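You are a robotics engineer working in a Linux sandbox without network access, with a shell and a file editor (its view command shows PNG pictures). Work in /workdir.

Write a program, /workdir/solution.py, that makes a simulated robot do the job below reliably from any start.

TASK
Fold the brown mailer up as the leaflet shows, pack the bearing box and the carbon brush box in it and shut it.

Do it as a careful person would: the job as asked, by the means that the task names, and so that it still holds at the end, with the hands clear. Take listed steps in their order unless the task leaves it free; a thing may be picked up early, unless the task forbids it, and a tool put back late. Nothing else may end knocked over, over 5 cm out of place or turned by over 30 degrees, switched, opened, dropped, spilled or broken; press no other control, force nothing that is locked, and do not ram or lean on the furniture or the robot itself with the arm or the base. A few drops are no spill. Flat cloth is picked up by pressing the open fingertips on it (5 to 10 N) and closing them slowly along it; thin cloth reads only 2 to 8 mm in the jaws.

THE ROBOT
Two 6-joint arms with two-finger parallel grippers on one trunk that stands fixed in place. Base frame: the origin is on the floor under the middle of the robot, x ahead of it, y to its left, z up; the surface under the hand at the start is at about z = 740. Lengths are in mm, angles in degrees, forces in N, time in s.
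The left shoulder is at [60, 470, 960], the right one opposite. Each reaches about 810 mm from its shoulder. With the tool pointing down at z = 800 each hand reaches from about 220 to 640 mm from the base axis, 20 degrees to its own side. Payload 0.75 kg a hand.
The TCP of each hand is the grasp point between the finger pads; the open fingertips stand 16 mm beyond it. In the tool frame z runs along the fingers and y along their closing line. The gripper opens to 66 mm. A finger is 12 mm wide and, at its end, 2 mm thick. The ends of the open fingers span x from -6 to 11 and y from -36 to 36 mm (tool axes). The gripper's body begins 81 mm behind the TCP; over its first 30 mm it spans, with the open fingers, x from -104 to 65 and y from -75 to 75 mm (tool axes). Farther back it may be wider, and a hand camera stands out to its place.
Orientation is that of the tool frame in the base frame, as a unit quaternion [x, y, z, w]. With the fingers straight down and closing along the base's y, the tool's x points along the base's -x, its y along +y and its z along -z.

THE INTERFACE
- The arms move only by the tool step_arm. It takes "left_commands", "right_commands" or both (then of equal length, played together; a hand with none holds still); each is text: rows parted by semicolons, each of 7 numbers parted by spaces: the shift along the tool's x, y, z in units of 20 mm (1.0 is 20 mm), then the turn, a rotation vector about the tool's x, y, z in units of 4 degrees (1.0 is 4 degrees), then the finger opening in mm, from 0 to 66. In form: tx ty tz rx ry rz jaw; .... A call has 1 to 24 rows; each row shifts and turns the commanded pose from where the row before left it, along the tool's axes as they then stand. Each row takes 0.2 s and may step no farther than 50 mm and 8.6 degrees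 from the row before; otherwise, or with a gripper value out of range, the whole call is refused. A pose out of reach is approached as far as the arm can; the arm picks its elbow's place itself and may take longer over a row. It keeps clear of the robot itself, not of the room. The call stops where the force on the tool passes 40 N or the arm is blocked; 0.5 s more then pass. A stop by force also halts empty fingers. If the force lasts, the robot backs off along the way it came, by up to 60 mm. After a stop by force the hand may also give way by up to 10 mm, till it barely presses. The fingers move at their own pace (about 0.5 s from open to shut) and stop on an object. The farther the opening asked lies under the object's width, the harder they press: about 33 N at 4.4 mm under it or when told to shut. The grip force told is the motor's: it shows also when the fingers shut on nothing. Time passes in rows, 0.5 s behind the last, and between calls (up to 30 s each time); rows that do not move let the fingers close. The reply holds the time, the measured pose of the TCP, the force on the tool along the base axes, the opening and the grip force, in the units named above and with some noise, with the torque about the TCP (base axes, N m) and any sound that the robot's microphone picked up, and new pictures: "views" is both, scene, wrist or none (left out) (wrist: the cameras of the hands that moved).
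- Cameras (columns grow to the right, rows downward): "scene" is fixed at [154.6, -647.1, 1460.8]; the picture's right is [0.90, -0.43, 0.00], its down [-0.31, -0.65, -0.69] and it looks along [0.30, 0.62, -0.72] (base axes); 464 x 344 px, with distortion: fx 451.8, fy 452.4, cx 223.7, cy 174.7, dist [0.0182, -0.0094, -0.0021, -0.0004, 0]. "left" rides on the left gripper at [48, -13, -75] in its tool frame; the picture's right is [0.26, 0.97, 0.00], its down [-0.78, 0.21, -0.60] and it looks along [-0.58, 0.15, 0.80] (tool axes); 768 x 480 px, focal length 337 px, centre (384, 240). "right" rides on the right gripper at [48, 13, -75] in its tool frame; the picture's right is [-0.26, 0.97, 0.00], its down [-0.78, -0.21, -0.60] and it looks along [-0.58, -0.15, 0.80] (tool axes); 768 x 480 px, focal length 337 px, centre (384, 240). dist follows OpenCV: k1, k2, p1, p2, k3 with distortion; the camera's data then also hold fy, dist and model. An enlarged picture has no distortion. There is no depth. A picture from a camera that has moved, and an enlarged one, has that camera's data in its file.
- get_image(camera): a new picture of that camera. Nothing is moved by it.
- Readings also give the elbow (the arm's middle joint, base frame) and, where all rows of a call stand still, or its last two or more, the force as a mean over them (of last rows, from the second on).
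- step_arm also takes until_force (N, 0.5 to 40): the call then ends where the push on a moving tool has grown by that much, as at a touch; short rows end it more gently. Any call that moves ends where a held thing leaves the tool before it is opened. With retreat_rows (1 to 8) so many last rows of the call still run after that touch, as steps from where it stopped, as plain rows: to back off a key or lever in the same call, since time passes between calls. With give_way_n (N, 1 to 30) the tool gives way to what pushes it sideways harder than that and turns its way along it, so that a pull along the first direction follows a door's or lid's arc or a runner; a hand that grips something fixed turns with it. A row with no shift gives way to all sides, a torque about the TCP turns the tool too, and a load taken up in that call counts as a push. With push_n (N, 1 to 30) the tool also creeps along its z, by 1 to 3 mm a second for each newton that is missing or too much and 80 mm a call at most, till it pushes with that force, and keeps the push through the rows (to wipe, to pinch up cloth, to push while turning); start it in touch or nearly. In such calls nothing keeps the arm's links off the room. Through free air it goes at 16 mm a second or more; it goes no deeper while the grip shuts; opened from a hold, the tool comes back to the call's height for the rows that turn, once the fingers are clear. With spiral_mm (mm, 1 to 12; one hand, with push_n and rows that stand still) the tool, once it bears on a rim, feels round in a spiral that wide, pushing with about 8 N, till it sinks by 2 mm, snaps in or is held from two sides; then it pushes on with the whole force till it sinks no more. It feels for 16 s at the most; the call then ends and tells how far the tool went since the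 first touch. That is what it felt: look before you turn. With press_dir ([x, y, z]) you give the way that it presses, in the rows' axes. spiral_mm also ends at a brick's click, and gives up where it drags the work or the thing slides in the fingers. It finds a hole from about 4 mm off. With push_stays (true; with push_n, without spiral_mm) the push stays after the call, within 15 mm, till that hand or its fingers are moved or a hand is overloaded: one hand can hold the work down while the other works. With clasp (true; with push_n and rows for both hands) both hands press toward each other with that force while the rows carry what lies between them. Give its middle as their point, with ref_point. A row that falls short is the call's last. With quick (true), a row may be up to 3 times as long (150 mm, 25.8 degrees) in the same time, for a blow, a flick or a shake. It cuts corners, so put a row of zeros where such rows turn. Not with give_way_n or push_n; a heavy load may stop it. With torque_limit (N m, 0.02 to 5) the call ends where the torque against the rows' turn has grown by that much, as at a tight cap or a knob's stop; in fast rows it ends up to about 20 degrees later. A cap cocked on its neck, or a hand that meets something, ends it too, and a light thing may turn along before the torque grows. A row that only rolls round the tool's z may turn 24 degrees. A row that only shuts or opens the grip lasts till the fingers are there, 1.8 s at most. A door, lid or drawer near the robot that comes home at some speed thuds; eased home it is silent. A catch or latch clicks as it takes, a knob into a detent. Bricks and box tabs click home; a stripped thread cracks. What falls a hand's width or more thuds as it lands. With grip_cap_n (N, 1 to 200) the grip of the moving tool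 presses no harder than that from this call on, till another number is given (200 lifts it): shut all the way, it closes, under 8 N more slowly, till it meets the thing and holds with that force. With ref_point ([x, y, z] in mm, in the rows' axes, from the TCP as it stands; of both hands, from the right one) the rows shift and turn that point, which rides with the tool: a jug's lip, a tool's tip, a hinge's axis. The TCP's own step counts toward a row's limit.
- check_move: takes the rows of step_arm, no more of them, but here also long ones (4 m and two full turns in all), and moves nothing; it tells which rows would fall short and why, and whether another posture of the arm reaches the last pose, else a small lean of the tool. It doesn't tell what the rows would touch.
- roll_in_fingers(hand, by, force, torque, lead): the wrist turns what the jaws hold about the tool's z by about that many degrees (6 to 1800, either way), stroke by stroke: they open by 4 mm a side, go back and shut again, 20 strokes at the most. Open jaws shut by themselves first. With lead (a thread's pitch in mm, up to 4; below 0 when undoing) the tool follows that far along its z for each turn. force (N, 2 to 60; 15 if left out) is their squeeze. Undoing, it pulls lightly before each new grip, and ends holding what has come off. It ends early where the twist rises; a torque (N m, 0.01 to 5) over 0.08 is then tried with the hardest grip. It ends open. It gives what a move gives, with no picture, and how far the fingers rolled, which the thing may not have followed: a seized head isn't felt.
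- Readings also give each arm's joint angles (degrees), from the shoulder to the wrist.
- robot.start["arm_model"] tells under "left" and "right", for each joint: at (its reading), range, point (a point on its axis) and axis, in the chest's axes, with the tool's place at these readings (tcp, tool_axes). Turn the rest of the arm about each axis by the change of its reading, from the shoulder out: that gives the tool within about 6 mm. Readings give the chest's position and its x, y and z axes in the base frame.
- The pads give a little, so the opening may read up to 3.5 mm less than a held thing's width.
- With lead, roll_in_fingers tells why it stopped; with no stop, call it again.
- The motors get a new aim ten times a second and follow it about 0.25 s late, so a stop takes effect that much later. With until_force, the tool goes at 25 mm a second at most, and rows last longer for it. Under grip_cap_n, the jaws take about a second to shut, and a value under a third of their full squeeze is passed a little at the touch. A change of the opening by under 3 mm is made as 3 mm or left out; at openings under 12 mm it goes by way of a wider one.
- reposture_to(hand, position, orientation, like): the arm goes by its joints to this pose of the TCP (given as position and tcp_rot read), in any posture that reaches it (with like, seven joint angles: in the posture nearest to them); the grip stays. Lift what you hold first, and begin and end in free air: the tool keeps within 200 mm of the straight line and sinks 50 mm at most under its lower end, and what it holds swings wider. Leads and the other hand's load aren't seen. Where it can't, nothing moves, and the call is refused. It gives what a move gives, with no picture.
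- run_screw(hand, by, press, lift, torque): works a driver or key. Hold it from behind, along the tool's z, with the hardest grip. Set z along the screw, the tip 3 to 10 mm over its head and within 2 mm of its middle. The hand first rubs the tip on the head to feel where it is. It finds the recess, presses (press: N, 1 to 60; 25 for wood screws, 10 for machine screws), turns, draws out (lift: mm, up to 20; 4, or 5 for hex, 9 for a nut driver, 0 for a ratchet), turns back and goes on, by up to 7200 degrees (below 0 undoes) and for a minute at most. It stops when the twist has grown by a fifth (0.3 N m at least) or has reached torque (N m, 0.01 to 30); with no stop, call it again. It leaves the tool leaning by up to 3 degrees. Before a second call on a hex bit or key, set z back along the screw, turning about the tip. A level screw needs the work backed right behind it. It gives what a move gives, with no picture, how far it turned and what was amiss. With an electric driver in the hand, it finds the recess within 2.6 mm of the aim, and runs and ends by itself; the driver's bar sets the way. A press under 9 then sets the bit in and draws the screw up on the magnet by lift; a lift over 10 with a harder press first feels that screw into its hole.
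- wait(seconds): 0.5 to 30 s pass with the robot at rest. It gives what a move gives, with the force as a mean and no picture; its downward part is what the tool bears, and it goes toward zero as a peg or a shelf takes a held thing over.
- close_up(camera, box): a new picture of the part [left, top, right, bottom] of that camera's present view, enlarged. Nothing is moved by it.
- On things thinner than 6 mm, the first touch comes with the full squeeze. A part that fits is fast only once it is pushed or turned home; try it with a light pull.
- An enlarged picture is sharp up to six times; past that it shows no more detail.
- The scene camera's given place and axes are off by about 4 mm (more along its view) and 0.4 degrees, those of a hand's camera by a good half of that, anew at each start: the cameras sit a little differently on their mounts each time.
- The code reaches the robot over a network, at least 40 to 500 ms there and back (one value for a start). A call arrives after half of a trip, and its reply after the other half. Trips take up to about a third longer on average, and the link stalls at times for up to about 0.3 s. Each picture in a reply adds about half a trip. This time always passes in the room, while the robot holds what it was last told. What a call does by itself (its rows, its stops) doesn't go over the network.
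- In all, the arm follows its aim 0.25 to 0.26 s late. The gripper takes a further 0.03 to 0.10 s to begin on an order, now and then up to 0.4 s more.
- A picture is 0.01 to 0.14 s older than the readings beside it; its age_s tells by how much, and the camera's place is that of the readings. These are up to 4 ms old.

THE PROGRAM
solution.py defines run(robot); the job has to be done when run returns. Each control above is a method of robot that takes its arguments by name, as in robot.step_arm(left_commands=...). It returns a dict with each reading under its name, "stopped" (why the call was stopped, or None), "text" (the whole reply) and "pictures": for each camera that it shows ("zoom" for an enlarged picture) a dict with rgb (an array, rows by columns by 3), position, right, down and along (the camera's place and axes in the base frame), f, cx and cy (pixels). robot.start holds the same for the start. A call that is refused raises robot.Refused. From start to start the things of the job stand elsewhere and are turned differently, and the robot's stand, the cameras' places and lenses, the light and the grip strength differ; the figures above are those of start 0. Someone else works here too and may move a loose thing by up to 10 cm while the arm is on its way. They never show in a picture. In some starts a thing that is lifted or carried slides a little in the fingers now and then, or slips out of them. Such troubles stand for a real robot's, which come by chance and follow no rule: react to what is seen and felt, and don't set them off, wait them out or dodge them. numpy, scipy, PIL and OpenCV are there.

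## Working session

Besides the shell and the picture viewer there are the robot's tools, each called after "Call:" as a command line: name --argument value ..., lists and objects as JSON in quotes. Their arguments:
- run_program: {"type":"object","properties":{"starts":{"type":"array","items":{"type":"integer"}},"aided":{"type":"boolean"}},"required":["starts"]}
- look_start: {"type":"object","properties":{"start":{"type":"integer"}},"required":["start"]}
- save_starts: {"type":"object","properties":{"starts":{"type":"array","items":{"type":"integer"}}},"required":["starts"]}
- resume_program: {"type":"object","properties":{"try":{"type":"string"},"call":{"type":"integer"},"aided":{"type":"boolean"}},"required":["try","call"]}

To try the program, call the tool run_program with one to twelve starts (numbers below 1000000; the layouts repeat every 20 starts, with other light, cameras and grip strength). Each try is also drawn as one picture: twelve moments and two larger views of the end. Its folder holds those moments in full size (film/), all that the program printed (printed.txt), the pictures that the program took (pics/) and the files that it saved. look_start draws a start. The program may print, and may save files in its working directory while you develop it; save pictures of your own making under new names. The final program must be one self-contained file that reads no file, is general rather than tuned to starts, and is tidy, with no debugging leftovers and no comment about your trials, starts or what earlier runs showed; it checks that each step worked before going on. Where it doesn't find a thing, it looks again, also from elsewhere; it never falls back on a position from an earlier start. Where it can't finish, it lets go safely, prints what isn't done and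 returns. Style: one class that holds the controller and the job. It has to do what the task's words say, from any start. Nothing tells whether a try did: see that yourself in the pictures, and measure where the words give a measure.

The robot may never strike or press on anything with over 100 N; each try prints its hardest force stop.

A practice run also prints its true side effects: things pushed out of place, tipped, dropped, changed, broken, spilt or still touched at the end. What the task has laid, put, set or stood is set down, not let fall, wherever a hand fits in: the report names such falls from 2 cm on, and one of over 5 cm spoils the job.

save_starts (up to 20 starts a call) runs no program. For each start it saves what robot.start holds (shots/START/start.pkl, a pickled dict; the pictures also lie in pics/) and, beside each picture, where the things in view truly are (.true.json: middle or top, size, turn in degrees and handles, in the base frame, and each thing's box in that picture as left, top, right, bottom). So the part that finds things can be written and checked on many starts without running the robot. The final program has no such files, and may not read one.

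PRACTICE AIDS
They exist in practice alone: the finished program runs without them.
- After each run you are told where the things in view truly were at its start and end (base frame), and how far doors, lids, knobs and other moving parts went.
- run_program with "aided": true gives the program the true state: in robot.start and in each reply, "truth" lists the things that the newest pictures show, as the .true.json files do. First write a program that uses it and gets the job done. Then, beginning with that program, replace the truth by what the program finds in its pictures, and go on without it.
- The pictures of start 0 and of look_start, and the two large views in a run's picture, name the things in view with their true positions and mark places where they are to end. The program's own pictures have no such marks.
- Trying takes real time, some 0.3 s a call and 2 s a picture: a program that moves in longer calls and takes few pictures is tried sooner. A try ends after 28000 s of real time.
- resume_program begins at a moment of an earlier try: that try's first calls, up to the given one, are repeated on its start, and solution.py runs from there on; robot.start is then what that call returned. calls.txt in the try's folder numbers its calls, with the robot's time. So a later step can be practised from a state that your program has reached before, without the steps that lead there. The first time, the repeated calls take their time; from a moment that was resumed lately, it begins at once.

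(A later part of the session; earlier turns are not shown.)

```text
truly, at the end (base frame, mm): brown mailer middle [397.0, -5.0, 741.0], turned -91.0 degrees; bearing box middle [396.0, 42.0, 752.0], turned 92.0 degrees; brown mailer inside top [401.0, -5.0, 743.0], turned -91.0 degrees; carbon brush box middle [402.0, -32.0, 751.0], turned -5.0 degrees; brown mailer right lid wing middle [423.0, -88.0, 849.0], turned to 88.8 degrees (shut 90.0, open 0.0); brown mailer left lid wing middle [429.0, 84.0, 849.0], turned to 65.2 degrees (shut 90.0, open 0.0); brown mailer right wall top middle [395.0, -96.0, 797.0], turned to 90.0 degrees (shut 90.0, open 0.0); brown mailer left wall top middle [399.0, 85.0, 796.0], turned to 92.4 degrees (shut 90.0, open 0.0); brown mailer tuck flap middle [413.0, -6.0, 903.0], turned to 84.9 degrees (shut 90.0, open 0.0); green plug middle [348.0, -418.0, 770.0], turned -90.0 degrees; black plug middle [310.0, -418.0, 770.0], turned -90.0 degrees; brown plug middle [386.0, -418.0, 770.0], turned -90.0 degrees; brown mailer right front ear middle [363.0, -95.0, 768.0], turned to 89.5 degrees (shut 90.0, open 0.0); brown mailer right outer wall middle [395.0, -99.0, 769.0], turned to 89.5 degrees (shut 90.0, open 0.0); brown mailer right inner wall middle [395.0, -92.0, 769.0], turned to 89.2 degrees (shut 90.0, open 0.0); blue plug middle [424.0, -418.0, 770.0], turned -90.0 degrees
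truly, parts that move: brown mailer right inner wall turns from 90 (shut) to 0 (open) degrees: 0 at the start, 0 to 106.6 on the way, 89.2 at the end; brown mailer left wall top turns from 90 (shut) to 0 (open) degrees: 0 at the start, 0 to 98 on the way, 92.4 at the end; brown mailer left inner wall turns from 90 (shut) to 0 (open) degrees: 0 at the start, -0.1 to 108.7 on the way, 86.8 at the end; brown mailer left outer wall turns from 90 (shut) to 0 (open) degrees: -0 at the start, -6.3 to 90.6 on the way, 89.5 at the end; brown mailer right wall top turns from 90 (shut) to 0 (open) degrees: 0 at the start, 0 to 98.2 on the way, 90 at the end; brown mailer left front ear turns from 90 (shut) to 0 (open) degrees: -0 at the start, -46.7 to 156.3 on the way, 89.5 at the end; brown mailer right outer wall turns from 90 (shut) to 0 (open) degrees: -0 at the start, -3.5 to 90.5 on the way, 89.5 at the end; brown mailer left back ear turns from 90 (shut) to 0 (open) degrees: 0 at the start, -35.5 to 152.9 on the way, 89.5 at the end
Trouble: the left hand can't reach its work
Trouble: the mailer has been moved
Trouble: the mailer has been moved
Stopped, as bending the left wing didn't work. Not done: shutting the lid.

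start 88: the program ran to its end; ended at 1361 s after 937 calls; force stops 0; side effects: none; picture: runs/092_start88/film.png
truly, at the start (base frame, mm): brown mailer middle [344.0, 108.0, 741.0], turned -94.0 degrees; bearing box middle [465.0, 312.0, 749.0], turned 37.0 degrees; brown mailer inside top [348.0, 108.0, 743.0], turned -94.0 degrees; carbon brush box middle [395.0, -195.0, 748.0], turned 63.0 degrees; brown mailer right inner wall middle [332.0, -74.0, 741.0], turned to 0.0 degrees (shut 90.0, open 0.0); brown mailer right wall top middle [334.0, -43.0, 741.0], turned to 0.0 degrees (shut 90.0, open 0.0); brown mailer right outer wall middle [336.0, -13.0, 741.0], turned to -0.0 degrees (shut 90.0, open 0.0); brown mailer right back ear middle [419.0, -12.0, 741.0], turned to 0.0 degrees (shut 90.0, open 0.0); brown mailer right front ear middle [254.0, -1.0, 741.0], turned to -0.0 degrees (shut 90.0, open 0.0); brown mailer left inner wall middle [356.0, 290.0, 741.0], turned to 0.0 degrees (shut 90.0, open 0.0); brown mailer right lid wing middle [504.0, -5.0, 741.0], turned to 0.0 degrees (shut 90.0, open 0.0); brown mailer left wall top middle [354.0, 260.0, 741.0], turned to 0.0 degrees (shut 90.0, open 0.0); brown mailer back wall middle [428.0, 102.0, 741.0], turned to -0.0 degrees (shut 90.0, open 0.0); brown mailer left back ear middle [434.0, 217.0, 741.0], turned to 0.0 degrees (shut 90.0, open 0.0); brown mailer left outer wall middle [352.0, 229.0, 741.0], turned to -0.0 degrees (shut 90.0, open 0.0); brown mailer front wall middle [260.0, 114.0, 741.0], turned to 0.0 degrees (shut 90.0, open 0.0)
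truly, at the end (base frame, mm): brown mailer middle [379.0, 0.0, 741.0], turned -88.0 degrees; bearing box middle [379.0, 30.0, 752.0], turned -177.0 degrees; brown mailer inside top [383.0, 0.0, 743.0], turned -88.0 degrees; carbon brush box middle [383.0, -39.0, 751.0], turned 2.0 degrees; green plug middle [348.0, -368.0, 770.0], turned -90.0 degrees; black plug middle [310.0, -368.0, 770.0], turned -90.0 degrees; brown plug middle [386.0, -368.0, 770.0], turned -90.0 degrees; brown mailer left wall top middle [375.0, 90.0, 797.0], turned to 89.3 degrees (shut 90.0, open 0.0); brown mailer right wall top middle [383.0, -90.0, 796.0], turned to 93.1 degrees (shut 90.0, open 0.0); blue plug middle [424.0, -368.0, 770.0], turned -90.0 degrees; brown mailer left outer wall middle [375.0, 93.0, 769.0], turned to 89.5 degrees (shut 90.0, open 0.0); brown mailer left lid wing middle [376.0, 82.0, 774.0], turned to 89.9 degrees (shut 90.0, open 0.0); brown mailer right outer wall middle [383.0, -94.0, 769.0], turned to 89.5 degrees (shut 90.0, open 0.0); brown mailer left inner wall middle [376.0, 86.0, 770.0], turned to 90.0 degrees (shut 90.0, open 0.0); brown mailer right lid wing middle [383.0, -83.0, 774.0], turned to 88.9 degrees (shut 90.0, open 0.0); brown mailer right inner wall middle [383.0, -87.0, 769.0], turned to 86.1 degrees (shut 90.0, open 0.0)
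truly, parts that move: brown mailer right inner wall turns from 90 (shut) to 0 (open) degrees: 0 at the start, 0 to 108.8 on the way, 86.1 at the end; brown mailer right wall top turns from 90 (shut) to 0 (open) degrees: 0 at the start, 0 to 98.1 on the way, 93.1 at the end; brown mailer right outer wall turns from 90 (shut) to 0 (open) degrees: -0 at the start, -4.4 to 90.5 on the way, 89.5 at the end; brown mailer right back ear turns from 90 (shut) to 0 (open) degrees: 0 at the start, -36.4 to 153.6 on the way, 89.5 at the end; brown mailer right front ear turns from 90 (shut) to 0 (open) degrees: -0 at the start, -44.4 to 157.2 on the way, 89.5 at the end; brown mailer left inner wall turns from 90 (shut) to 0 (open) degrees: 0 at the start, -0.1 to 108.5 on the way, 90 at the end; brown mailer right lid wing turns from 90 (shut) to 0 (open) degrees: 0 at the start, -10.2 to 151.1 on the way, 88.9 at the end; brown mailer left wall top turns from 90 (shut) to 0 (open) degrees: 0 at the start, 0 to 97.9 on the way, 89.3 at the end
Trouble: the carbon brush box isn't in the fingers
The mailer is folded, packed and shut.

start 89: the program ran to its end; ended at 2356 s after 1311 calls; force stops 0; side effects: none; picture: runs/092_start89/film.png
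truly, at the start (base frame, mm): brown mailer middle [353.0, -64.0, 741.0], turned -18.0 degrees; bearing box middle [469.0, 237.0, 749.0], turned 121.0 degrees; brown mailer inside top [354.0, -60.0, 743.0], turned -18.0 degrees; carbon brush box middle [370.0, -366.0, 748.0], turned -179.0 degrees; brown mailer front wall middle [327.0, -143.0, 741.0], turned to 0.0 degrees (shut 90.0, open 0.0); brown mailer right front ear middle [436.0, -178.0, 741.0], turned to -0.0 degrees (shut 90.0, open 0.0); brown mailer right outer wall middle [468.0, -102.0, 741.0], turned to -0.0 degrees (shut 90.0, open 0.0); brown mailer right wall top middle [497.0, -111.0, 741.0], turned to 0.0 degrees (shut 90.0, open 0.0); brown mailer left front ear middle [218.0, -106.0, 741.0], turned to -0.0 degrees (shut 90.0, open 0.0); brown mailer left back ear middle [270.0, 51.0, 741.0], turned to 0.0 degrees (shut 90.0, open 0.0); brown mailer right inner wall middle [526.0, -121.0, 741.0], turned to 0.0 degrees (shut 90.0, open 0.0); brown mailer left lid wing middle [309.0, 128.0, 741.0], turned to 0.0 degrees (shut 90.0, open 0.0); brown mailer left outer wall middle [238.0, -26.0, 741.0], turned to -0.0 degrees (shut 90.0, open 0.0); brown mailer left wall top middle [209.0, -16.0, 741.0], turned to -0.0 degrees (shut 90.0, open 0.0); brown mailer back wall middle [380.0, 16.0, 741.0], turned to -0.0 degrees (shut 90.0, open 0.0); green plug middle [348.0, -468.0, 770.0], turned -90.0 degrees
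truly, at the end (base frame, mm): brown mailer middle [392.0, -12.0, 741.0], turned -84.0 degrees; bearing box middle [387.0, 13.0, 752.0], turned -174.0 degrees; brown mailer inside top [396.0, -12.0, 743.0], turned -84.0 degrees; carbon brush box middle [399.0, -53.0, 751.0], turned 0.0 degrees; brown mailer left wall top middle [384.0, 78.0, 797.0], turned to 88.1 degrees (shut 90.0, open 0.0); brown mailer right wall top middle [401.0, -102.0, 796.0], turned to 92.2 degrees (shut 90.0, open 0.0); brown mailer left outer wall middle [383.0, 81.0, 769.0], turned to 89.5 degrees (shut 90.0, open 0.0); brown mailer left lid wing middle [385.0, 69.0, 774.0], turned to 90.1 degrees (shut 90.0, open 0.0); brown mailer right outer wall middle [402.0, -105.0, 769.0], turned to 89.5 degrees (shut 90.0, open 0.0); brown mailer left inner wall middle [384.0, 74.0, 770.0], turned to 91.2 degrees (shut 90.0, open 0.0); brown mailer right lid wing middle [401.0, -94.0, 774.0], turned to 89.8 degrees (shut 90.0, open 0.0); brown mailer right inner wall middle [401.0, -98.0, 769.0], turned to 87.0 degrees (shut 90.0, open 0.0); green plug middle [348.0, -468.0, 770.0], turned -90.0 degrees; black plug middle [310.0, -468.0, 770.0], turned -90.0 degrees; brown plug middle [386.0, -468.0, 770.0], turned -90.0 degrees; blue plug middle [424.0, -468.0, 770.0], turned -90.0 degrees
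truly, parts that move: brown mailer front wall turns from 90 (shut) to 0 (open) degrees: 0 at the start, 0 to 152.8 on the way, 89.3 at the end; brown mailer right front ear turns from 90 (shut) to 0 (open) degrees: -0 at the start, -51.5 to 155.9 on the way, 89.5 at the end; brown mailer right outer wall turns from 90 (shut) to 0 (open) degrees: -0 at the start, -4.5 to 90.6 on the way, 89.5 at the end; brown mailer right wall top turns from 90 (shut) to 0 (open) degrees: 0 at the start, 0 to 98.4 on the way, 92.2 at the end; brown mailer left front ear turns from 90 (shut) to 0 (open) degrees: -0 at the start, -51.5 to 157 on the way, 89.5 at the end; brown mailer left back ear turns from 90 (shut) to 0 (open) degrees: 0 at the start, -33.3 to 159.4 on the way, 89.5 at the end; brown mailer right inner wall turns from 90 (shut) to 0 (open) degrees: 0 at the start, 0 to 109.8 on the way, 87 at the end; brown mailer left lid wing turns from 90 (shut) to 0 (open) degrees: 0 at the start, -9 to 154.1 on the way, 90.1 at the end
Trouble: the right hand can't reach its work
The mailer is folded, packed and shut.

start 90: the program ran to its end; ended at 1690 s after 919 calls; force stops 0; side effects: none; picture: runs/092_start90/film.png
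truly, at the start (base frame, mm): brown mailer middle [342.0, -133.0, 741.0], turned -92.0 degrees; bearing box middle [445.0, 123.0, 749.0], turned -57.0 degrees; brown mailer inside top [346.0, -133.0, 743.0], turned -92.0 degrees; carbon brush box middle [337.0, -419.0, 748.0], turned -52.0 degrees; brown mailer left front ear middle [262.0, -16.0, 741.0], turned to -0.0 degrees (shut 90.0, open 0.0); brown mailer left outer wall middle [345.0, -12.0, 741.0], turned to -0.0 degrees (shut 90.0, open 0.0); brown mailer left wall top middle [346.0, 19.0, 741.0], turned to 0.0 degrees (shut 90.0, open 0.0); brown mailer left inner wall middle [347.0, 49.0, 741.0], turned to 0.0 degrees (shut 90.0, open 0.0); brown mailer front wall middle [258.0, -131.0, 741.0], turned to 0.0 degrees (shut 90.0, open 0.0); brown mailer left back ear middle [428.0, -21.0, 741.0], turned to 0.0 degrees (shut 90.0, open 0.0); blue plug middle [424.0, -568.0, 770.0], turned -90.0 degrees; brown mailer right inner wall middle [337.0, -315.0, 741.0], turned to 0.0 degrees (shut 90.0, open 0.0); brown plug middle [386.0, -568.0, 770.0], turned -90.0 degrees; green plug middle [348.0, -568.0, 770.0], turned -90.0 degrees; brown mailer right wall top middle [338.0, -285.0, 741.0], turned to 0.0 degrees (shut 90.0, open 0.0); brown mailer right back ear middle [422.0, -250.0, 741.0], turned to 0.0 degrees (shut 90.0, open 0.0)
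truly, at the end (base frame, mm): brown mailer middle [377.0, -8.0, 741.0], turned -87.0 degrees; bearing box middle [374.0, 25.0, 752.0], turned 2.0 degrees; carbon brush box middle [382.0, -47.0, 751.0], turned -176.0 degrees; brown mailer left wall top middle [373.0, 82.0, 796.0], turned to 91.5 degrees (shut 90.0, open 0.0); brown mailer right wall top middle [382.0, -98.0, 796.0], turned to 93.0 degrees (shut 90.0, open 0.0); brown mailer left outer wall middle [373.0, 85.0, 769.0], turned to 89.5 degrees (shut 90.0, open 0.0); brown mailer left lid wing middle [374.0, 74.0, 774.0], turned to 88.9 degrees (shut 90.0, open 0.0); brown mailer right outer wall middle [382.0, -101.0, 769.0], turned to 89.5 degrees (shut 90.0, open 0.0); brown mailer left inner wall middle [373.0, 78.0, 769.0], turned to 87.8 degrees (shut 90.0, open 0.0); brown mailer right lid wing middle [382.0, -90.0, 774.0], turned to 90.1 degrees (shut 90.0, open 0.0); brown mailer right inner wall middle [382.0, -94.0, 769.0], turned to 86.2 degrees (shut 90.0, open 0.0); folded work shorts middle [412.0, 387.0, 764.0], turned -89.0 degrees; folded work shorts middle [403.0, 382.0, 748.0], turned -91.0 degrees; brown mailer lid middle [378.0, -8.0, 794.0], turned to 91.4 degrees (shut 90.0, open 0.0); brown mailer front wall middle [321.0, -11.0, 769.0], turned to 89.3 degrees (shut 90.0, open 0.0); brown mailer tuck flap middle [324.0, -11.0, 768.0], turned to 88.1 degrees (shut 90.0, open 0.0)
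truly, parts that move: brown mailer left front ear turns from 90 (shut) to 0 (open) degrees: -0 at the start, -49.3 to 155.1 on the way, 89.5 at the end; brown mailer left outer wall turns from 90 (shut) to 0 (open) degrees: -0 at the start, -0.1 to 90.5 on the way, 89.5 at the end; brown mailer left wall top turns from 90 (shut) to 0 (open) degrees: 0 at the start, 0 to 98 on the way, 91.5 at the end; brown mailer left inner wall turns from 90 (shut) to 0 (open) degrees: 0 at the start, 0 to 110 on the way, 87.8 at the end; brown mailer front wall turns from 90 (shut) to 0 (open) degrees: 0 at the start, 0 to 152.2 on the way, 89.3 at the end; brown mailer left back ear turns from 90 (shut) to 0 (open) degrees: 0 at the start, -35.2 to 155.1 on the way, 89.5 at the end; brown mailer right inner wall turns from 90 (shut) to 0 (open) degrees: 0 at the start, -0.1 to 108.8 on the way, 86.2 at the end; brown mailer right wall top turns from 90 (shut) to 0 (open) degrees: 0 at the start, -8 to 98.3 on the way, 93 at the end
The mailer is folded, packed and shut.

start 91: the program ran to its end; ended at 2144 s after 1360 calls; force stops 0; side effects: none; picture: runs/092_start91/film.png
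truly, at the start (base frame, mm): brown mailer middle [352.0, -30.0, 741.0], turned -73.0 degrees; bearing box middle [464.0, 250.0, 749.0], turned 117.0 degrees; brown mailer inside top [355.0, -29.0, 743.0], turned -73.0 degrees; carbon brush box middle [446.0, -288.0, 748.0], turned 40.0 degrees; brown mailer left wall top middle [306.0, 115.0, 741.0], turned to 0.0 degrees (shut 90.0, open 0.0); brown mailer left inner wall middle [297.0, 144.0, 741.0], turned to 0.0 degrees (shut 90.0, open 0.0); brown mailer left outer wall middle [316.0, 85.0, 741.0], turned to -0.0 degrees (shut 90.0, open 0.0); brown mailer right inner wall middle [406.0, -204.0, 741.0], turned to 0.0 degrees (shut 90.0, open 0.0); brown mailer right wall top middle [397.0, -175.0, 741.0], turned to 0.0 degrees (shut 90.0, open 0.0); brown mailer left back ear middle [396.0, 104.0, 741.0], turned to 0.0 degrees (shut 90.0, open 0.0); brown mailer right outer wall middle [388.0, -146.0, 741.0], turned to -0.0 degrees (shut 90.0, open 0.0); brown mailer left front ear middle [238.0, 55.0, 741.0], turned to -0.0 degrees (shut 90.0, open 0.0); brown mailer right front ear middle [307.0, -164.0, 741.0], turned to -0.0 degrees (shut 90.0, open 0.0); brown mailer right back ear middle [465.0, -115.0, 741.0], turned to 0.0 degrees (shut 90.0, open 0.0); brown mailer left lid wing middle [481.0, 117.0, 741.0], turned to 0.0 degrees (shut 90.0, open 0.0); brown mailer back wall middle [432.0, -5.0, 741.0], turned to -0.0 degrees (shut 90.0, open 0.0)
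truly, at the end (base frame, mm): brown mailer middle [381.0, -7.0, 742.0], turned -91.0 degrees; bearing box middle [407.0, 4.0, 752.0], turned 173.0 degrees; carbon brush box middle [390.0, -71.0, 752.0], turned 179.0 degrees; brown mailer right lid wing middle [382.0, -108.0, 814.0], turned to -17.1 degrees (shut 90.0, open 0.0); brown mailer left wall top middle [382.0, 83.0, 796.0], turned to 91.9 degrees (shut 90.0, open 0.0); brown mailer right wall top middle [379.0, -97.0, 796.0], turned to 95.0 degrees (shut 90.0, open 0.0); brown mailer left lid wing middle [380.0, 75.0, 789.0], turned to 89.1 degrees (shut 90.0, open 0.0); brown mailer left outer wall middle [383.0, 86.0, 769.0], turned to 89.5 degrees (shut 90.0, open 0.0); brown mailer right front ear middle [347.0, -97.0, 768.0], turned to 89.5 degrees (shut 90.0, open 0.0); brown mailer right outer wall middle [379.0, -101.0, 769.0], turned to 89.5 degrees (shut 90.0, open 0.0); brown mailer left inner wall middle [382.0, 79.0, 769.0], turned to 87.4 degrees (shut 90.0, open 0.0); brown mailer left back ear middle [414.0, 82.0, 768.0], turned to 89.5 degrees (shut 90.0, open 0.0); green plug middle [348.0, -468.0, 770.0], turned -90.0 degrees; black plug middle [310.0, -468.0, 770.0], turned -90.0 degrees; brown plug middle [386.0, -468.0, 770.0], turned -90.0 degrees; brown mailer lid middle [383.0, -7.0, 808.0], turned to 77.5 degrees (shut 90.0, open 0.0)
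truly, parts that move: brown mailer left wall top turns from 90 (shut) to 0 (open) degrees: 0 at the start, 0 to 97.9 on the way, 91.9 at the end; brown mailer left inner wall turns from 90 (shut) to 0 (open) degrees: 0 at the start, 0 to 109.5 on the way, 87.4 at the end; brown mailer left outer wall turns from 90 (shut) to 0 (open) degrees: -0 at the start, -6.3 to 90.9 on the way, 89.5 at the end; brown mailer right inner wall turns from 90 (shut) to 0 (open) degrees: 0 at the start, 0 to 108.5 on the way, 84.3 at the end; brown mailer right wall top turns from 90 (shut) to 0 (open) degrees: 0 at the start, 0 to 98.2 on the way, 95 at the end; brown mailer left back ear turns from 90 (shut) to 0 (open) degrees: 0 at the start, -40.1 to 153.2 on the way, 89.5 at the end; brown mailer right outer wall turns from 90 (shut) to 0 (open) degrees: -0 at the start, -3.7 to 90.7 on the way, 89.5 at the end; brown mailer left front ear turns from 90 (shut) to 0 (open) degrees: -0 at the start, -25 to 158.2 on the way, 89.5 at the end
Trouble: the left hand can't reach its work
Trouble: the mailer has been moved
Stopped, as bending the lid and the tuck didn't work. Not done: shutting the lid.

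start 92: the program ran to its end; ended at 1600 s after 915 calls; force stops 0; side effects: none; picture: runs/092_start92/film.png
truly, at the start (base frame, mm): brown mailer middle [344.0, 71.0, 741.0], turned -79.0 degrees; bearing box middle [450.0, 339.0, 749.0], turned -111.0 degrees; brown mailer inside top [348.0, 72.0, 743.0], turned -79.0 degrees; carbon brush box middle [397.0, -240.0, 748.0], turned -171.0 degrees; brown mailer right inner wall middle [378.0, -108.0, 741.0], turned to 0.0 degrees (shut 90.0, open 0.0); brown mailer right wall top middle [372.0, -78.0, 741.0], turned to 0.0 degrees (shut 90.0, open 0.0); brown mailer right outer wall middle [367.0, -48.0, 741.0], turned to -0.0 degrees (shut 90.0, open 0.0); brown mailer right front ear middle [284.0, -57.0, 741.0], turned to -0.0 degrees (shut 90.0, open 0.0); brown mailer right back ear middle [447.0, -26.0, 741.0], turned to 0.0 degrees (shut 90.0, open 0.0); brown mailer front wall middle [262.0, 56.0, 741.0], turned to 0.0 degrees (shut 90.0, open 0.0); brown mailer left wall top middle [316.0, 220.0, 741.0], turned to 0.0 degrees (shut 90.0, open 0.0); brown mailer left outer wall middle [322.0, 190.0, 741.0], turned to -0.0 degrees (shut 90.0, open 0.0); brown mailer left back ear middle [404.0, 199.0, 741.0], turned to 0.0 degrees (shut 90.0, open 0.0); brown mailer left inner wall middle [310.0, 250.0, 741.0], turned to 0.0 degrees (shut 90.0, open 0.0); green plug middle [348.0, -368.0, 770.0], turned -90.0 degrees; black plug middle [310.0, -368.0, 770.0], turned -90.0 degrees
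truly, at the end (base frame, mm): brown mailer middle [379.0, 3.0, 741.0], turned -87.0 degrees; bearing box middle [375.0, 35.0, 752.0], turned -87.0 degrees; carbon brush box middle [385.0, -37.0, 751.0], turned 4.0 degrees; green plug middle [348.0, -368.0, 770.0], turned -90.0 degrees; black plug middle [310.0, -368.0, 770.0], turned -90.0 degrees; brown plug middle [386.0, -368.0, 770.0], turned -90.0 degrees; brown mailer left wall top middle [374.0, 93.0, 797.0], turned to 89.4 degrees (shut 90.0, open 0.0); brown mailer right wall top middle [384.0, -88.0, 797.0], turned to 89.3 degrees (shut 90.0, open 0.0); blue plug middle [424.0, -368.0, 770.0], turned -90.0 degrees; brown mailer left outer wall middle [374.0, 96.0, 769.0], turned to 89.5 degrees (shut 90.0, open 0.0); brown mailer right outer wall middle [384.0, -91.0, 769.0], turned to 89.5 degrees (shut 90.0, open 0.0); brown mailer left lid wing middle [375.0, 85.0, 774.0], turned to 88.9 degrees (shut 90.0, open 0.0); brown mailer right lid wing middle [384.0, -80.0, 774.0], turned to 88.9 degrees (shut 90.0, open 0.0); brown mailer left inner wall middle [375.0, 89.0, 770.0], turned to 89.8 degrees (shut 90.0, open 0.0); brown mailer right inner wall middle [384.0, -84.0, 770.0], turned to 90.0 degrees (shut 90.0, open 0.0); brown mailer lid middle [380.0, 3.0, 794.0], turned to 91.4 degrees (shut 90.0, open 0.0)
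truly, parts that move: brown mailer right inner wall turns from 90 (shut) to 0 (open) degrees: 0 at the start, 0 to 109.8 on the way, 90 at the end; brown mailer right wall top turns from 90 (shut) to 0 (open) degrees: 0 at the start, 0 to 98.2 on the way, 89.3 at the end; brown mailer right outer wall turns from 90 (shut) to 0 (open) degrees: -0 at the start, -4.3 to 90.6 on the way, 89.5 at the end; brown mailer right front ear turns from 90 (shut) to 0 (open) degrees: -0 at the start, -28.6 to 158 on the way, 89.5 at the end; brown mailer right back ear turns from 90 (shut) to 0 (open) degrees: 0 at the start, -53.3 to 155.8 on the way, 89.5 at the end; brown mailer front wall turns from 90 (shut) to 0 (open) degrees: 0 at the start, 0 to 147.1 on the way, 89.3 at the end; brown mailer left wall top turns from 90 (shut) to 0 (open) degrees: 0 at the start, 0 to 98.1 on the way, 89.4 at the end; brown mailer left outer wall turns from 90 (shut) to 0 (open) degrees: -0 at the start, -6.3 to 90.6 on the way, 89.5 at the end
The mailer is folded, packed and shut.

start 93: the program ran to its end; ended at 2340 s after 1271 calls; force stops 0; side effects: none; picture: runs/092_start93/film.png
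truly, at the start (base frame, mm): brown mailer middle [361.0, -115.0, 741.0], turned -3.0 degrees; bearing box middle [454.0, 205.0, 749.0], turned 38.0 degrees; brown mailer inside top [362.0, -111.0, 743.0], turned -3.0 degrees; carbon brush box middle [432.0, -329.0, 748.0], turned -31.0 degrees; blue plug middle [424.0, -518.0, 770.0], turned -90.0 degrees; brown plug middle [386.0, -518.0, 770.0], turned -90.0 degrees; brown mailer lid middle [370.0, 51.0, 741.0], turned to -0.0 degrees (shut 90.0, open 0.0); green plug middle [348.0, -518.0, 770.0], turned -90.0 degrees; brown mailer back wall middle [366.0, -31.0, 741.0], turned to -0.0 degrees (shut 90.0, open 0.0); brown mailer left lid wing middle [268.0, 58.0, 741.0], turned to 0.0 degrees (shut 90.0, open 0.0); brown mailer tuck flap middle [374.0, 130.0, 741.0], turned to -0.0 degrees (shut 90.0, open 0.0); brown mailer left back ear middle [251.0, -26.0, 741.0], turned to 0.0 degrees (shut 90.0, open 0.0); brown mailer right lid wing middle [472.0, 47.0, 741.0], turned to 0.0 degrees (shut 90.0, open 0.0); brown mailer right back ear middle [480.0, -38.0, 741.0], turned to 0.0 degrees (shut 90.0, open 0.0); brown mailer right front ear middle [472.0, -203.0, 741.0], turned to -0.0 degrees (shut 90.0, open 0.0); brown mailer front wall middle [357.0, -198.0, 741.0], turned to 0.0 degrees (shut 90.0, open 0.0)
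truly, at the end (base frame, mm): brown mailer middle [384.0, -8.0, 742.0], turned -89.0 degrees; bearing box middle [393.0, -2.0, 752.0], turned 91.0 degrees; carbon brush box middle [389.0, -62.0, 751.0], turned -4.0 degrees; brown mailer right lid wing middle [388.0, -109.0, 812.0], turned to -19.2 degrees (shut 90.0, open 0.0); brown mailer left wall top middle [382.0, 82.0, 796.0], turned to 92.8 degrees (shut 90.0, open 0.0); brown mailer right wall top middle [386.0, -98.0, 796.0], turned to 95.0 degrees (shut 90.0, open 0.0); brown mailer left lid wing middle [379.0, 74.0, 786.0], turned to 91.1 degrees (shut 90.0, open 0.0); brown mailer left outer wall middle [382.0, 86.0, 769.0], turned to 89.5 degrees (shut 90.0, open 0.0); brown mailer left inner wall middle [382.0, 78.0, 769.0], turned to 86.4 degrees (shut 90.0, open 0.0); brown mailer right outer wall middle [386.0, -101.0, 769.0], turned to 89.5 degrees (shut 90.0, open 0.0); brown mailer left back ear middle [413.0, 83.0, 767.0], turned to 89.5 degrees (shut 90.0, open 0.0); brown mailer lid middle [386.0, -8.0, 806.0], turned to 80.0 degrees (shut 90.0, open 0.0); brown mailer tuck flap middle [331.0, -9.0, 790.0], turned to 97.5 degrees (shut 90.0, open 0.0); folded work shorts middle [412.0, 437.0, 764.0], turned -89.0 degrees; brown mailer front wall middle [327.0, -9.0, 769.0], turned to 89.3 degrees (shut 90.0, open 0.0); green plug middle [348.0, -518.0, 770.0], turned -90.0 degrees
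truly, parts that move: brown mailer lid turns from 90 (shut) to 0 (open) degrees: -0 at the start, -1.6 to 89.4 on the way, 80 at the end; brown mailer back wall turns from 90 (shut) to 0 (open) degrees: -0 at the start, -0 to 152.4 on the way, 90.6 at the end; brown mailer left lid wing turns from 90 (shut) to 0 (open) degrees: 0 at the start, -11.6 to 156.6 on the way, 91.1 at the end; brown mailer tuck flap turns from 90 (shut) to 0 (open) degrees: -0 at the start, -0 to 136.1 on the way, 97.5 at the end; brown mailer left back ear turns from 90 (shut) to 0 (open) degrees: 0 at the start, -43.1 to 155.8 on the way, 89.5 at the end; brown mailer right lid wing turns from 90 (shut) to 0 (open) degrees: 0 at the start, -19.2 to 46 on the way, -19.2 at the end; brown mailer right back ear turns from 90 (shut) to 0 (open) degrees: 0 at the start, -43.1 to 158.5 on the way, 89.5 at the end; brown mailer right front ear turns from 90 (shut) to 0 (open) degrees: -0 at the start, -48.1 to 156.7 on the way, 89.5 at the end
Trouble: the mailer has been moved
Trouble: the mailer has been moved
Trouble: the mailer has been moved
The mailer is folded, packed and shut.

start 94: the program ran to its end; ended at 1398 s after 924 calls; force stops 0; side effects: none; picture: runs/092_start94/film.png
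truly, at the start (base frame, mm): brown mailer middle [346.0, -102.0, 741.0], turned -85.0 degrees; bearing box middle [364.0, 146.0, 749.0], turned -176.0 degrees; brown mailer inside top [350.0, -102.0, 743.0], turned -85.0 degrees; carbon brush box middle [430.0, -388.0, 748.0], turned -22.0 degrees; brown mailer left outer wall middle [335.0, 18.0, 741.0], turned to -0.0 degrees (shut 90.0, open 0.0); brown mailer left wall top middle [332.0, 49.0, 741.0], turned to 0.0 degrees (shut 90.0, open 0.0); brown mailer left inner wall middle [329.0, 79.0, 741.0], turned to 0.0 degrees (shut 90.0, open 0.0); brown mailer left back ear middle [418.0, 19.0, 741.0], turned to 0.0 degrees (shut 90.0, open 0.0); brown mailer left front ear middle [253.0, 4.0, 741.0], turned to -0.0 degrees (shut 90.0, open 0.0); blue plug middle [424.0, -568.0, 770.0], turned -90.0 degrees; brown plug middle [386.0, -568.0, 770.0], turned -90.0 degrees; green plug middle [348.0, -568.0, 770.0], turned -90.0 degrees; brown mailer back wall middle [430.0, -95.0, 741.0], turned to -0.0 degrees (shut 90.0, open 0.0); brown mailer left lid wing middle [504.0, 15.0, 741.0], turned to 0.0 degrees (shut 90.0, open 0.0); brown mailer front wall middle [263.0, -110.0, 741.0], turned to 0.0 degrees (shut 90.0, open 0.0); brown mailer right inner wall middle [363.0, -284.0, 741.0], turned to 0.0 degrees (shut 90.0, open 0.0)
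truly, at the end (base frame, mm): brown mailer middle [382.0, -10.0, 741.0], turned -89.0 degrees; carbon brush box middle [382.0, -47.0, 751.0], turned -179.0 degrees; brown mailer right wall top middle [384.0, -100.0, 796.0], turned to 93.1 degrees (shut 90.0, open 0.0); brown mailer left wall top middle [380.0, 80.0, 796.0], turned to 92.8 degrees (shut 90.0, open 0.0); brown mailer right outer wall middle [384.0, -104.0, 769.0], turned to 89.5 degrees (shut 90.0, open 0.0); brown mailer left outer wall middle [380.0, 83.0, 769.0], turned to 89.5 degrees (shut 90.0, open 0.0); brown mailer right lid wing middle [384.0, -92.0, 774.0], turned to 89.6 degrees (shut 90.0, open 0.0); brown mailer left lid wing middle [380.0, 72.0, 774.0], turned to 88.9 degrees (shut 90.0, open 0.0); brown mailer right inner wall middle [383.0, -97.0, 769.0], turned to 86.2 degrees (shut 90.0, open 0.0); brown mailer left inner wall middle [380.0, 76.0, 769.0], turned to 86.4 degrees (shut 90.0, open 0.0); folded work shorts middle [412.0, 387.0, 764.0], turned -89.0 degrees; folded work shorts middle [403.0, 382.0, 748.0], turned -91.0 degrees; brown mailer lid middle [382.0, -10.0, 794.0], turned to 91.3 degrees (shut 90.0, open 0.0); brown mailer front wall middle [325.0, -11.0, 769.0], turned to 89.3 degrees (shut 90.0, open 0.0); brown mailer tuck flap middle [328.0, -11.0, 768.0], turned to 88.2 degrees (shut 90.0, open 0.0); brown mailer back wall middle [438.0, -9.0, 769.0], turned to 91.1 degrees (shut 90.0, open 0.0)
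truly, parts that move: brown mailer left outer wall turns from 90 (shut) to 0 (open) degrees: -0 at the start, -6.3 to 90.7 on the way, 89.5 at the end; brown mailer left wall top turns from 90 (shut) to 0 (open) degrees: 0 at the start, 0 to 98.2 on the way, 92.8 at the end; brown mailer left inner wall turns from 90 (shut) to 0 (open) degrees: 0 at the start, 0 to 113.2 on the way, 86.4 at the end; brown mailer left back ear turns from 90 (shut) to 0 (open) degrees: 0 at the start, -35.4 to 152.7 on the way, 89.5 at the end; brown mailer left front ear turns from 90 (shut) to 0 (open) degrees: -0 at the start, -54.4 to 157.6 on the way, 89.5 at the end; brown mailer back wall turns from 90 (shut) to 0 (open) degrees: -0 at the start, -0 to 150.3 on the way, 91.1 at the end; brown mailer left lid wing turns from 90 (shut) to 0 (open) degrees: 0 at the start, -0.8 to 152.4 on the way, 88.9 at the end; brown mailer front wall turns from 90 (shut) to 0 (open) degrees: 0 at the start, 0 to 153.7 on the way, 89.3 at the end
The mailer is folded, packed and shut.

start 95: the program ran to its end; ended at 1786 s after 1176 calls; force stops 0; side effects: none; picture: runs/092_start95/film.png
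truly, at the start (base frame, mm): brown mailer middle [341.0, -11.0, 741.0], turned -90.0 degrees; bearing box middle [386.0, 259.0, 749.0], turned -69.0 degrees; brown mailer inside top [345.0, -11.0, 743.0], turned -90.0 degrees; carbon brush box middle [439.0, -284.0, 748.0], turned 115.0 degrees; brown mailer right wall top middle [341.0, -163.0, 741.0], turned to 0.0 degrees (shut 90.0, open 0.0); brown mailer right outer wall middle [341.0, -132.0, 741.0], turned to -0.0 degrees (shut 90.0, open 0.0); brown mailer right inner wall middle [341.0, -193.0, 741.0], turned to 0.0 degrees (shut 90.0, open 0.0); brown mailer right front ear middle [258.0, -126.0, 741.0], turned to -0.0 degrees (shut 90.0, open 0.0); brown mailer left front ear middle [258.0, 104.0, 741.0], turned to -0.0 degrees (shut 90.0, open 0.0); brown mailer right back ear middle [424.0, -126.0, 741.0], turned to 0.0 degrees (shut 90.0, open 0.0); brown mailer left outer wall middle [341.0, 110.0, 741.0], turned to -0.0 degrees (shut 90.0, open 0.0); brown mailer left wall top middle [341.0, 141.0, 741.0], turned to 0.0 degrees (shut 90.0, open 0.0); brown mailer front wall middle [257.0, -11.0, 741.0], turned to 0.0 degrees (shut 90.0, open 0.0); brown mailer left inner wall middle [341.0, 171.0, 741.0], turned to 0.0 degrees (shut 90.0, open 0.0); brown mailer back wall middle [425.0, -11.0, 741.0], turned to -0.0 degrees (shut 90.0, open 0.0); brown mailer left back ear middle [424.0, 104.0, 741.0], turned to 0.0 degrees (shut 90.0, open 0.0)
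truly, at the end (base frame, mm): brown mailer middle [377.0, 5.0, 741.0], turned -89.0 degrees; bearing box middle [349.0, -12.0, 752.0], turned 91.0 degrees; carbon brush box middle [366.0, -59.0, 751.0], turned -179.0 degrees; brown mailer right lid wing middle [391.0, -97.0, 832.0], turned to -2.9 degrees (shut 90.0, open 0.0); brown mailer left lid wing middle [376.0, 86.0, 816.0], turned to 90.3 degrees (shut 90.0, open 0.0); brown mailer left wall top middle [376.0, 95.0, 797.0], turned to 86.0 degrees (shut 90.0, open 0.0); brown mailer right wall top middle [378.0, -86.0, 796.0], turned to 94.9 degrees (shut 90.0, open 0.0); brown mailer left outer wall middle [376.0, 98.0, 769.0], turned to 89.5 degrees (shut 90.0, open 0.0); brown mailer right outer wall middle [378.0, -89.0, 769.0], turned to 89.5 degrees (shut 90.0, open 0.0); brown mailer tuck flap middle [331.0, 4.0, 848.0], turned to 82.4 degrees (shut 90.0, open 0.0); brown mailer right inner wall middle [378.0, -82.0, 769.0], turned to 84.6 degrees (shut 90.0, open 0.0); brown mailer lid middle [391.0, 5.0, 831.0], turned to 51.3 degrees (shut 90.0, open 0.0); green plug middle [348.0, -468.0, 770.0], turned -90.0 degrees; black plug middle [310.0, -468.0, 770.0], turned -90.0 degrees; brown plug middle [386.0, -468.0, 770.0], turned -90.0 degrees; blue plug middle [424.0, -468.0, 770.0], turned -90.0 degrees
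truly, parts that move: brown mailer right wall top turns from 90 (shut) to 0 (open) degrees: 0 at the start, 0 to 98 on the way, 94.9 at the end; brown mailer right outer wall turns from 90 (shut) to 0 (open) degrees: -0 at the start, -4 to 90.6 on the way, 89.5 at the end; brown mailer right inner wall turns from 90 (shut) to 0 (open) degrees: 0 at the start, 0 to 111.8 on the way, 84.6 at the end; brown mailer right front ear turns from 90 (shut) to 0 (open) degrees: -0 at the start, -39.8 to 160.2 on the way, 89.5 at the end; brown mailer left front ear turns from 90 (shut) to 0 (open) degrees: -0 at the start, -39.8 to 157.6 on the way, 89.5 at the end; brown mailer right back ear turns from 90 (shut) to 0 (open) degrees: 0 at the start, -33.2 to 156 on the way, 89.5 at the end; brown mailer left outer wall turns from 90 (shut) to 0 (open) degrees: -0 at the start, -6.4 to 90.6 on the way, 89.5 at the end; brown mailer left wall top turns from 90 (shut) to 0 (open) degrees: 0 at the start, -0.1 to 98 on the way, 86 at the end
Stopped, as bending the lid and the tuck didn't work. Not done: shutting the lid.

start 96: the program ran to its end; ended at 1419 s after 950 calls; force stops 1, the hardest at 40 N; side effects: none; picture: runs/092_start96/film.png
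truly, at the start (base frame, mm): brown mailer middle [341.0, -44.0, 741.0], turned -72.0 degrees; bearing box middle [415.0, 191.0, 749.0], turned -134.0 degrees; brown mailer inside top [345.0, -42.0, 743.0], turned -72.0 degrees; carbon brush box middle [347.0, -306.0, 748.0], turned -176.0 degrees; brown mailer left back ear middle [383.0, 91.0, 741.0], turned to 0.0 degrees (shut 90.0, open 0.0); brown mailer left outer wall middle [303.0, 71.0, 741.0], turned to -0.0 degrees (shut 90.0, open 0.0); brown mailer left wall top middle [293.0, 101.0, 741.0], turned to 0.0 degrees (shut 90.0, open 0.0); brown mailer left inner wall middle [284.0, 129.0, 741.0], turned to 0.0 degrees (shut 90.0, open 0.0); brown mailer left lid wing middle [468.0, 106.0, 741.0], turned to 0.0 degrees (shut 90.0, open 0.0); brown mailer left front ear middle [226.0, 39.0, 741.0], turned to -0.0 degrees (shut 90.0, open 0.0); brown mailer right wall top middle [389.0, -188.0, 741.0], turned to 0.0 degrees (shut 90.0, open 0.0); brown mailer right inner wall middle [398.0, -216.0, 741.0], turned to 0.0 degrees (shut 90.0, open 0.0); brown mailer back wall middle [421.0, -17.0, 741.0], turned to -0.0 degrees (shut 90.0, open 0.0); brown mailer right outer wall middle [379.0, -158.0, 741.0], turned to -0.0 degrees (shut 90.0, open 0.0); brown mailer right front ear middle [299.0, -178.0, 741.0], turned to -0.0 degrees (shut 90.0, open 0.0); brown mailer lid middle [499.0, 9.0, 741.0], turned to -0.0 degrees (shut 90.0, open 0.0)
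truly, at the end (base frame, mm): brown mailer middle [379.0, -11.0, 741.0], turned -87.0 degrees; carbon brush box middle [379.0, -48.0, 751.0], turned 4.0 degrees; brown mailer left wall top middle [374.0, 79.0, 797.0], turned to 87.2 degrees (shut 90.0, open 0.0); brown mailer right wall top middle [384.0, -101.0, 796.0], turned to 93.0 degrees (shut 90.0, open 0.0); brown mailer left outer wall middle [374.0, 82.0, 769.0], turned to 89.5 degrees (shut 90.0, open 0.0); brown mailer left lid wing middle [375.0, 71.0, 774.0], turned to 88.9 degrees (shut 90.0, open 0.0); brown mailer right outer wall middle [384.0, -105.0, 769.0], turned to 89.5 degrees (shut 90.0, open 0.0); brown mailer left inner wall middle [375.0, 75.0, 770.0], turned to 92.0 degrees (shut 90.0, open 0.0); brown mailer right lid wing middle [384.0, -93.0, 774.0], turned to 88.9 degrees (shut 90.0, open 0.0); brown mailer right inner wall middle [384.0, -97.0, 769.0], turned to 86.3 degrees (shut 90.0, open 0.0); brown mailer lid middle [380.0, -11.0, 794.0], turned to 91.3 degrees (shut 90.0, open 0.0); folded work shorts middle [414.0, 441.0, 764.0], turned -90.0 degrees; brown mailer front wall middle [323.0, -14.0, 769.0], turned to 89.3 degrees (shut 90.0, open 0.0); brown mailer tuck flap middle [326.0, -14.0, 768.0], turned to 88.2 degrees (shut 90.0, open 0.0); green plug middle [348.0, -518.0, 770.0], turned -90.0 degrees; black plug middle [310.0, -518.0, 770.0], turned -90.0 degrees
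truly, parts that move: brown mailer left back ear turns from 90 (shut) to 0 (open) degrees: 0 at the start, -45.7 to 153.2 on the way, 89.5 at the end; brown mailer left outer wall turns from 90 (shut) to 0 (open) degrees: -0 at the start, -6.3 to 90.6 on the way, 89.5 at the end; brown mailer left wall top turns from 90 (shut) to 0 (open) degrees: 0 at the start, 0 to 98.2 on the way, 87.2 at the end; brown mailer left inner wall turns from 90 (shut) to 0 (open) degrees: 0 at the start, 0 to 110.6 on the way, 92 at the end; brown mailer left lid wing turns from 90 (shut) to 0 (open) degrees: 0 at the start, -1.7 to 153.3 on the way, 88.9 at the end; brown mailer left front ear turns from 90 (shut) to 0 (open) degrees: -0 at the start, -39.4 to 157.3 on the way, 89.5 at the end; brown mailer right wall top turns from 90 (shut) to 0 (open) degrees: 0 at the start, 0 to 98.1 on the way, 93 at the end; brown mailer right inner wall turns from 90 (shut) to 0 (open) degrees: 0 at the start, 0 to 110.4 on the way, 86.3 at the end
The mailer is folded, packed and shut.
```

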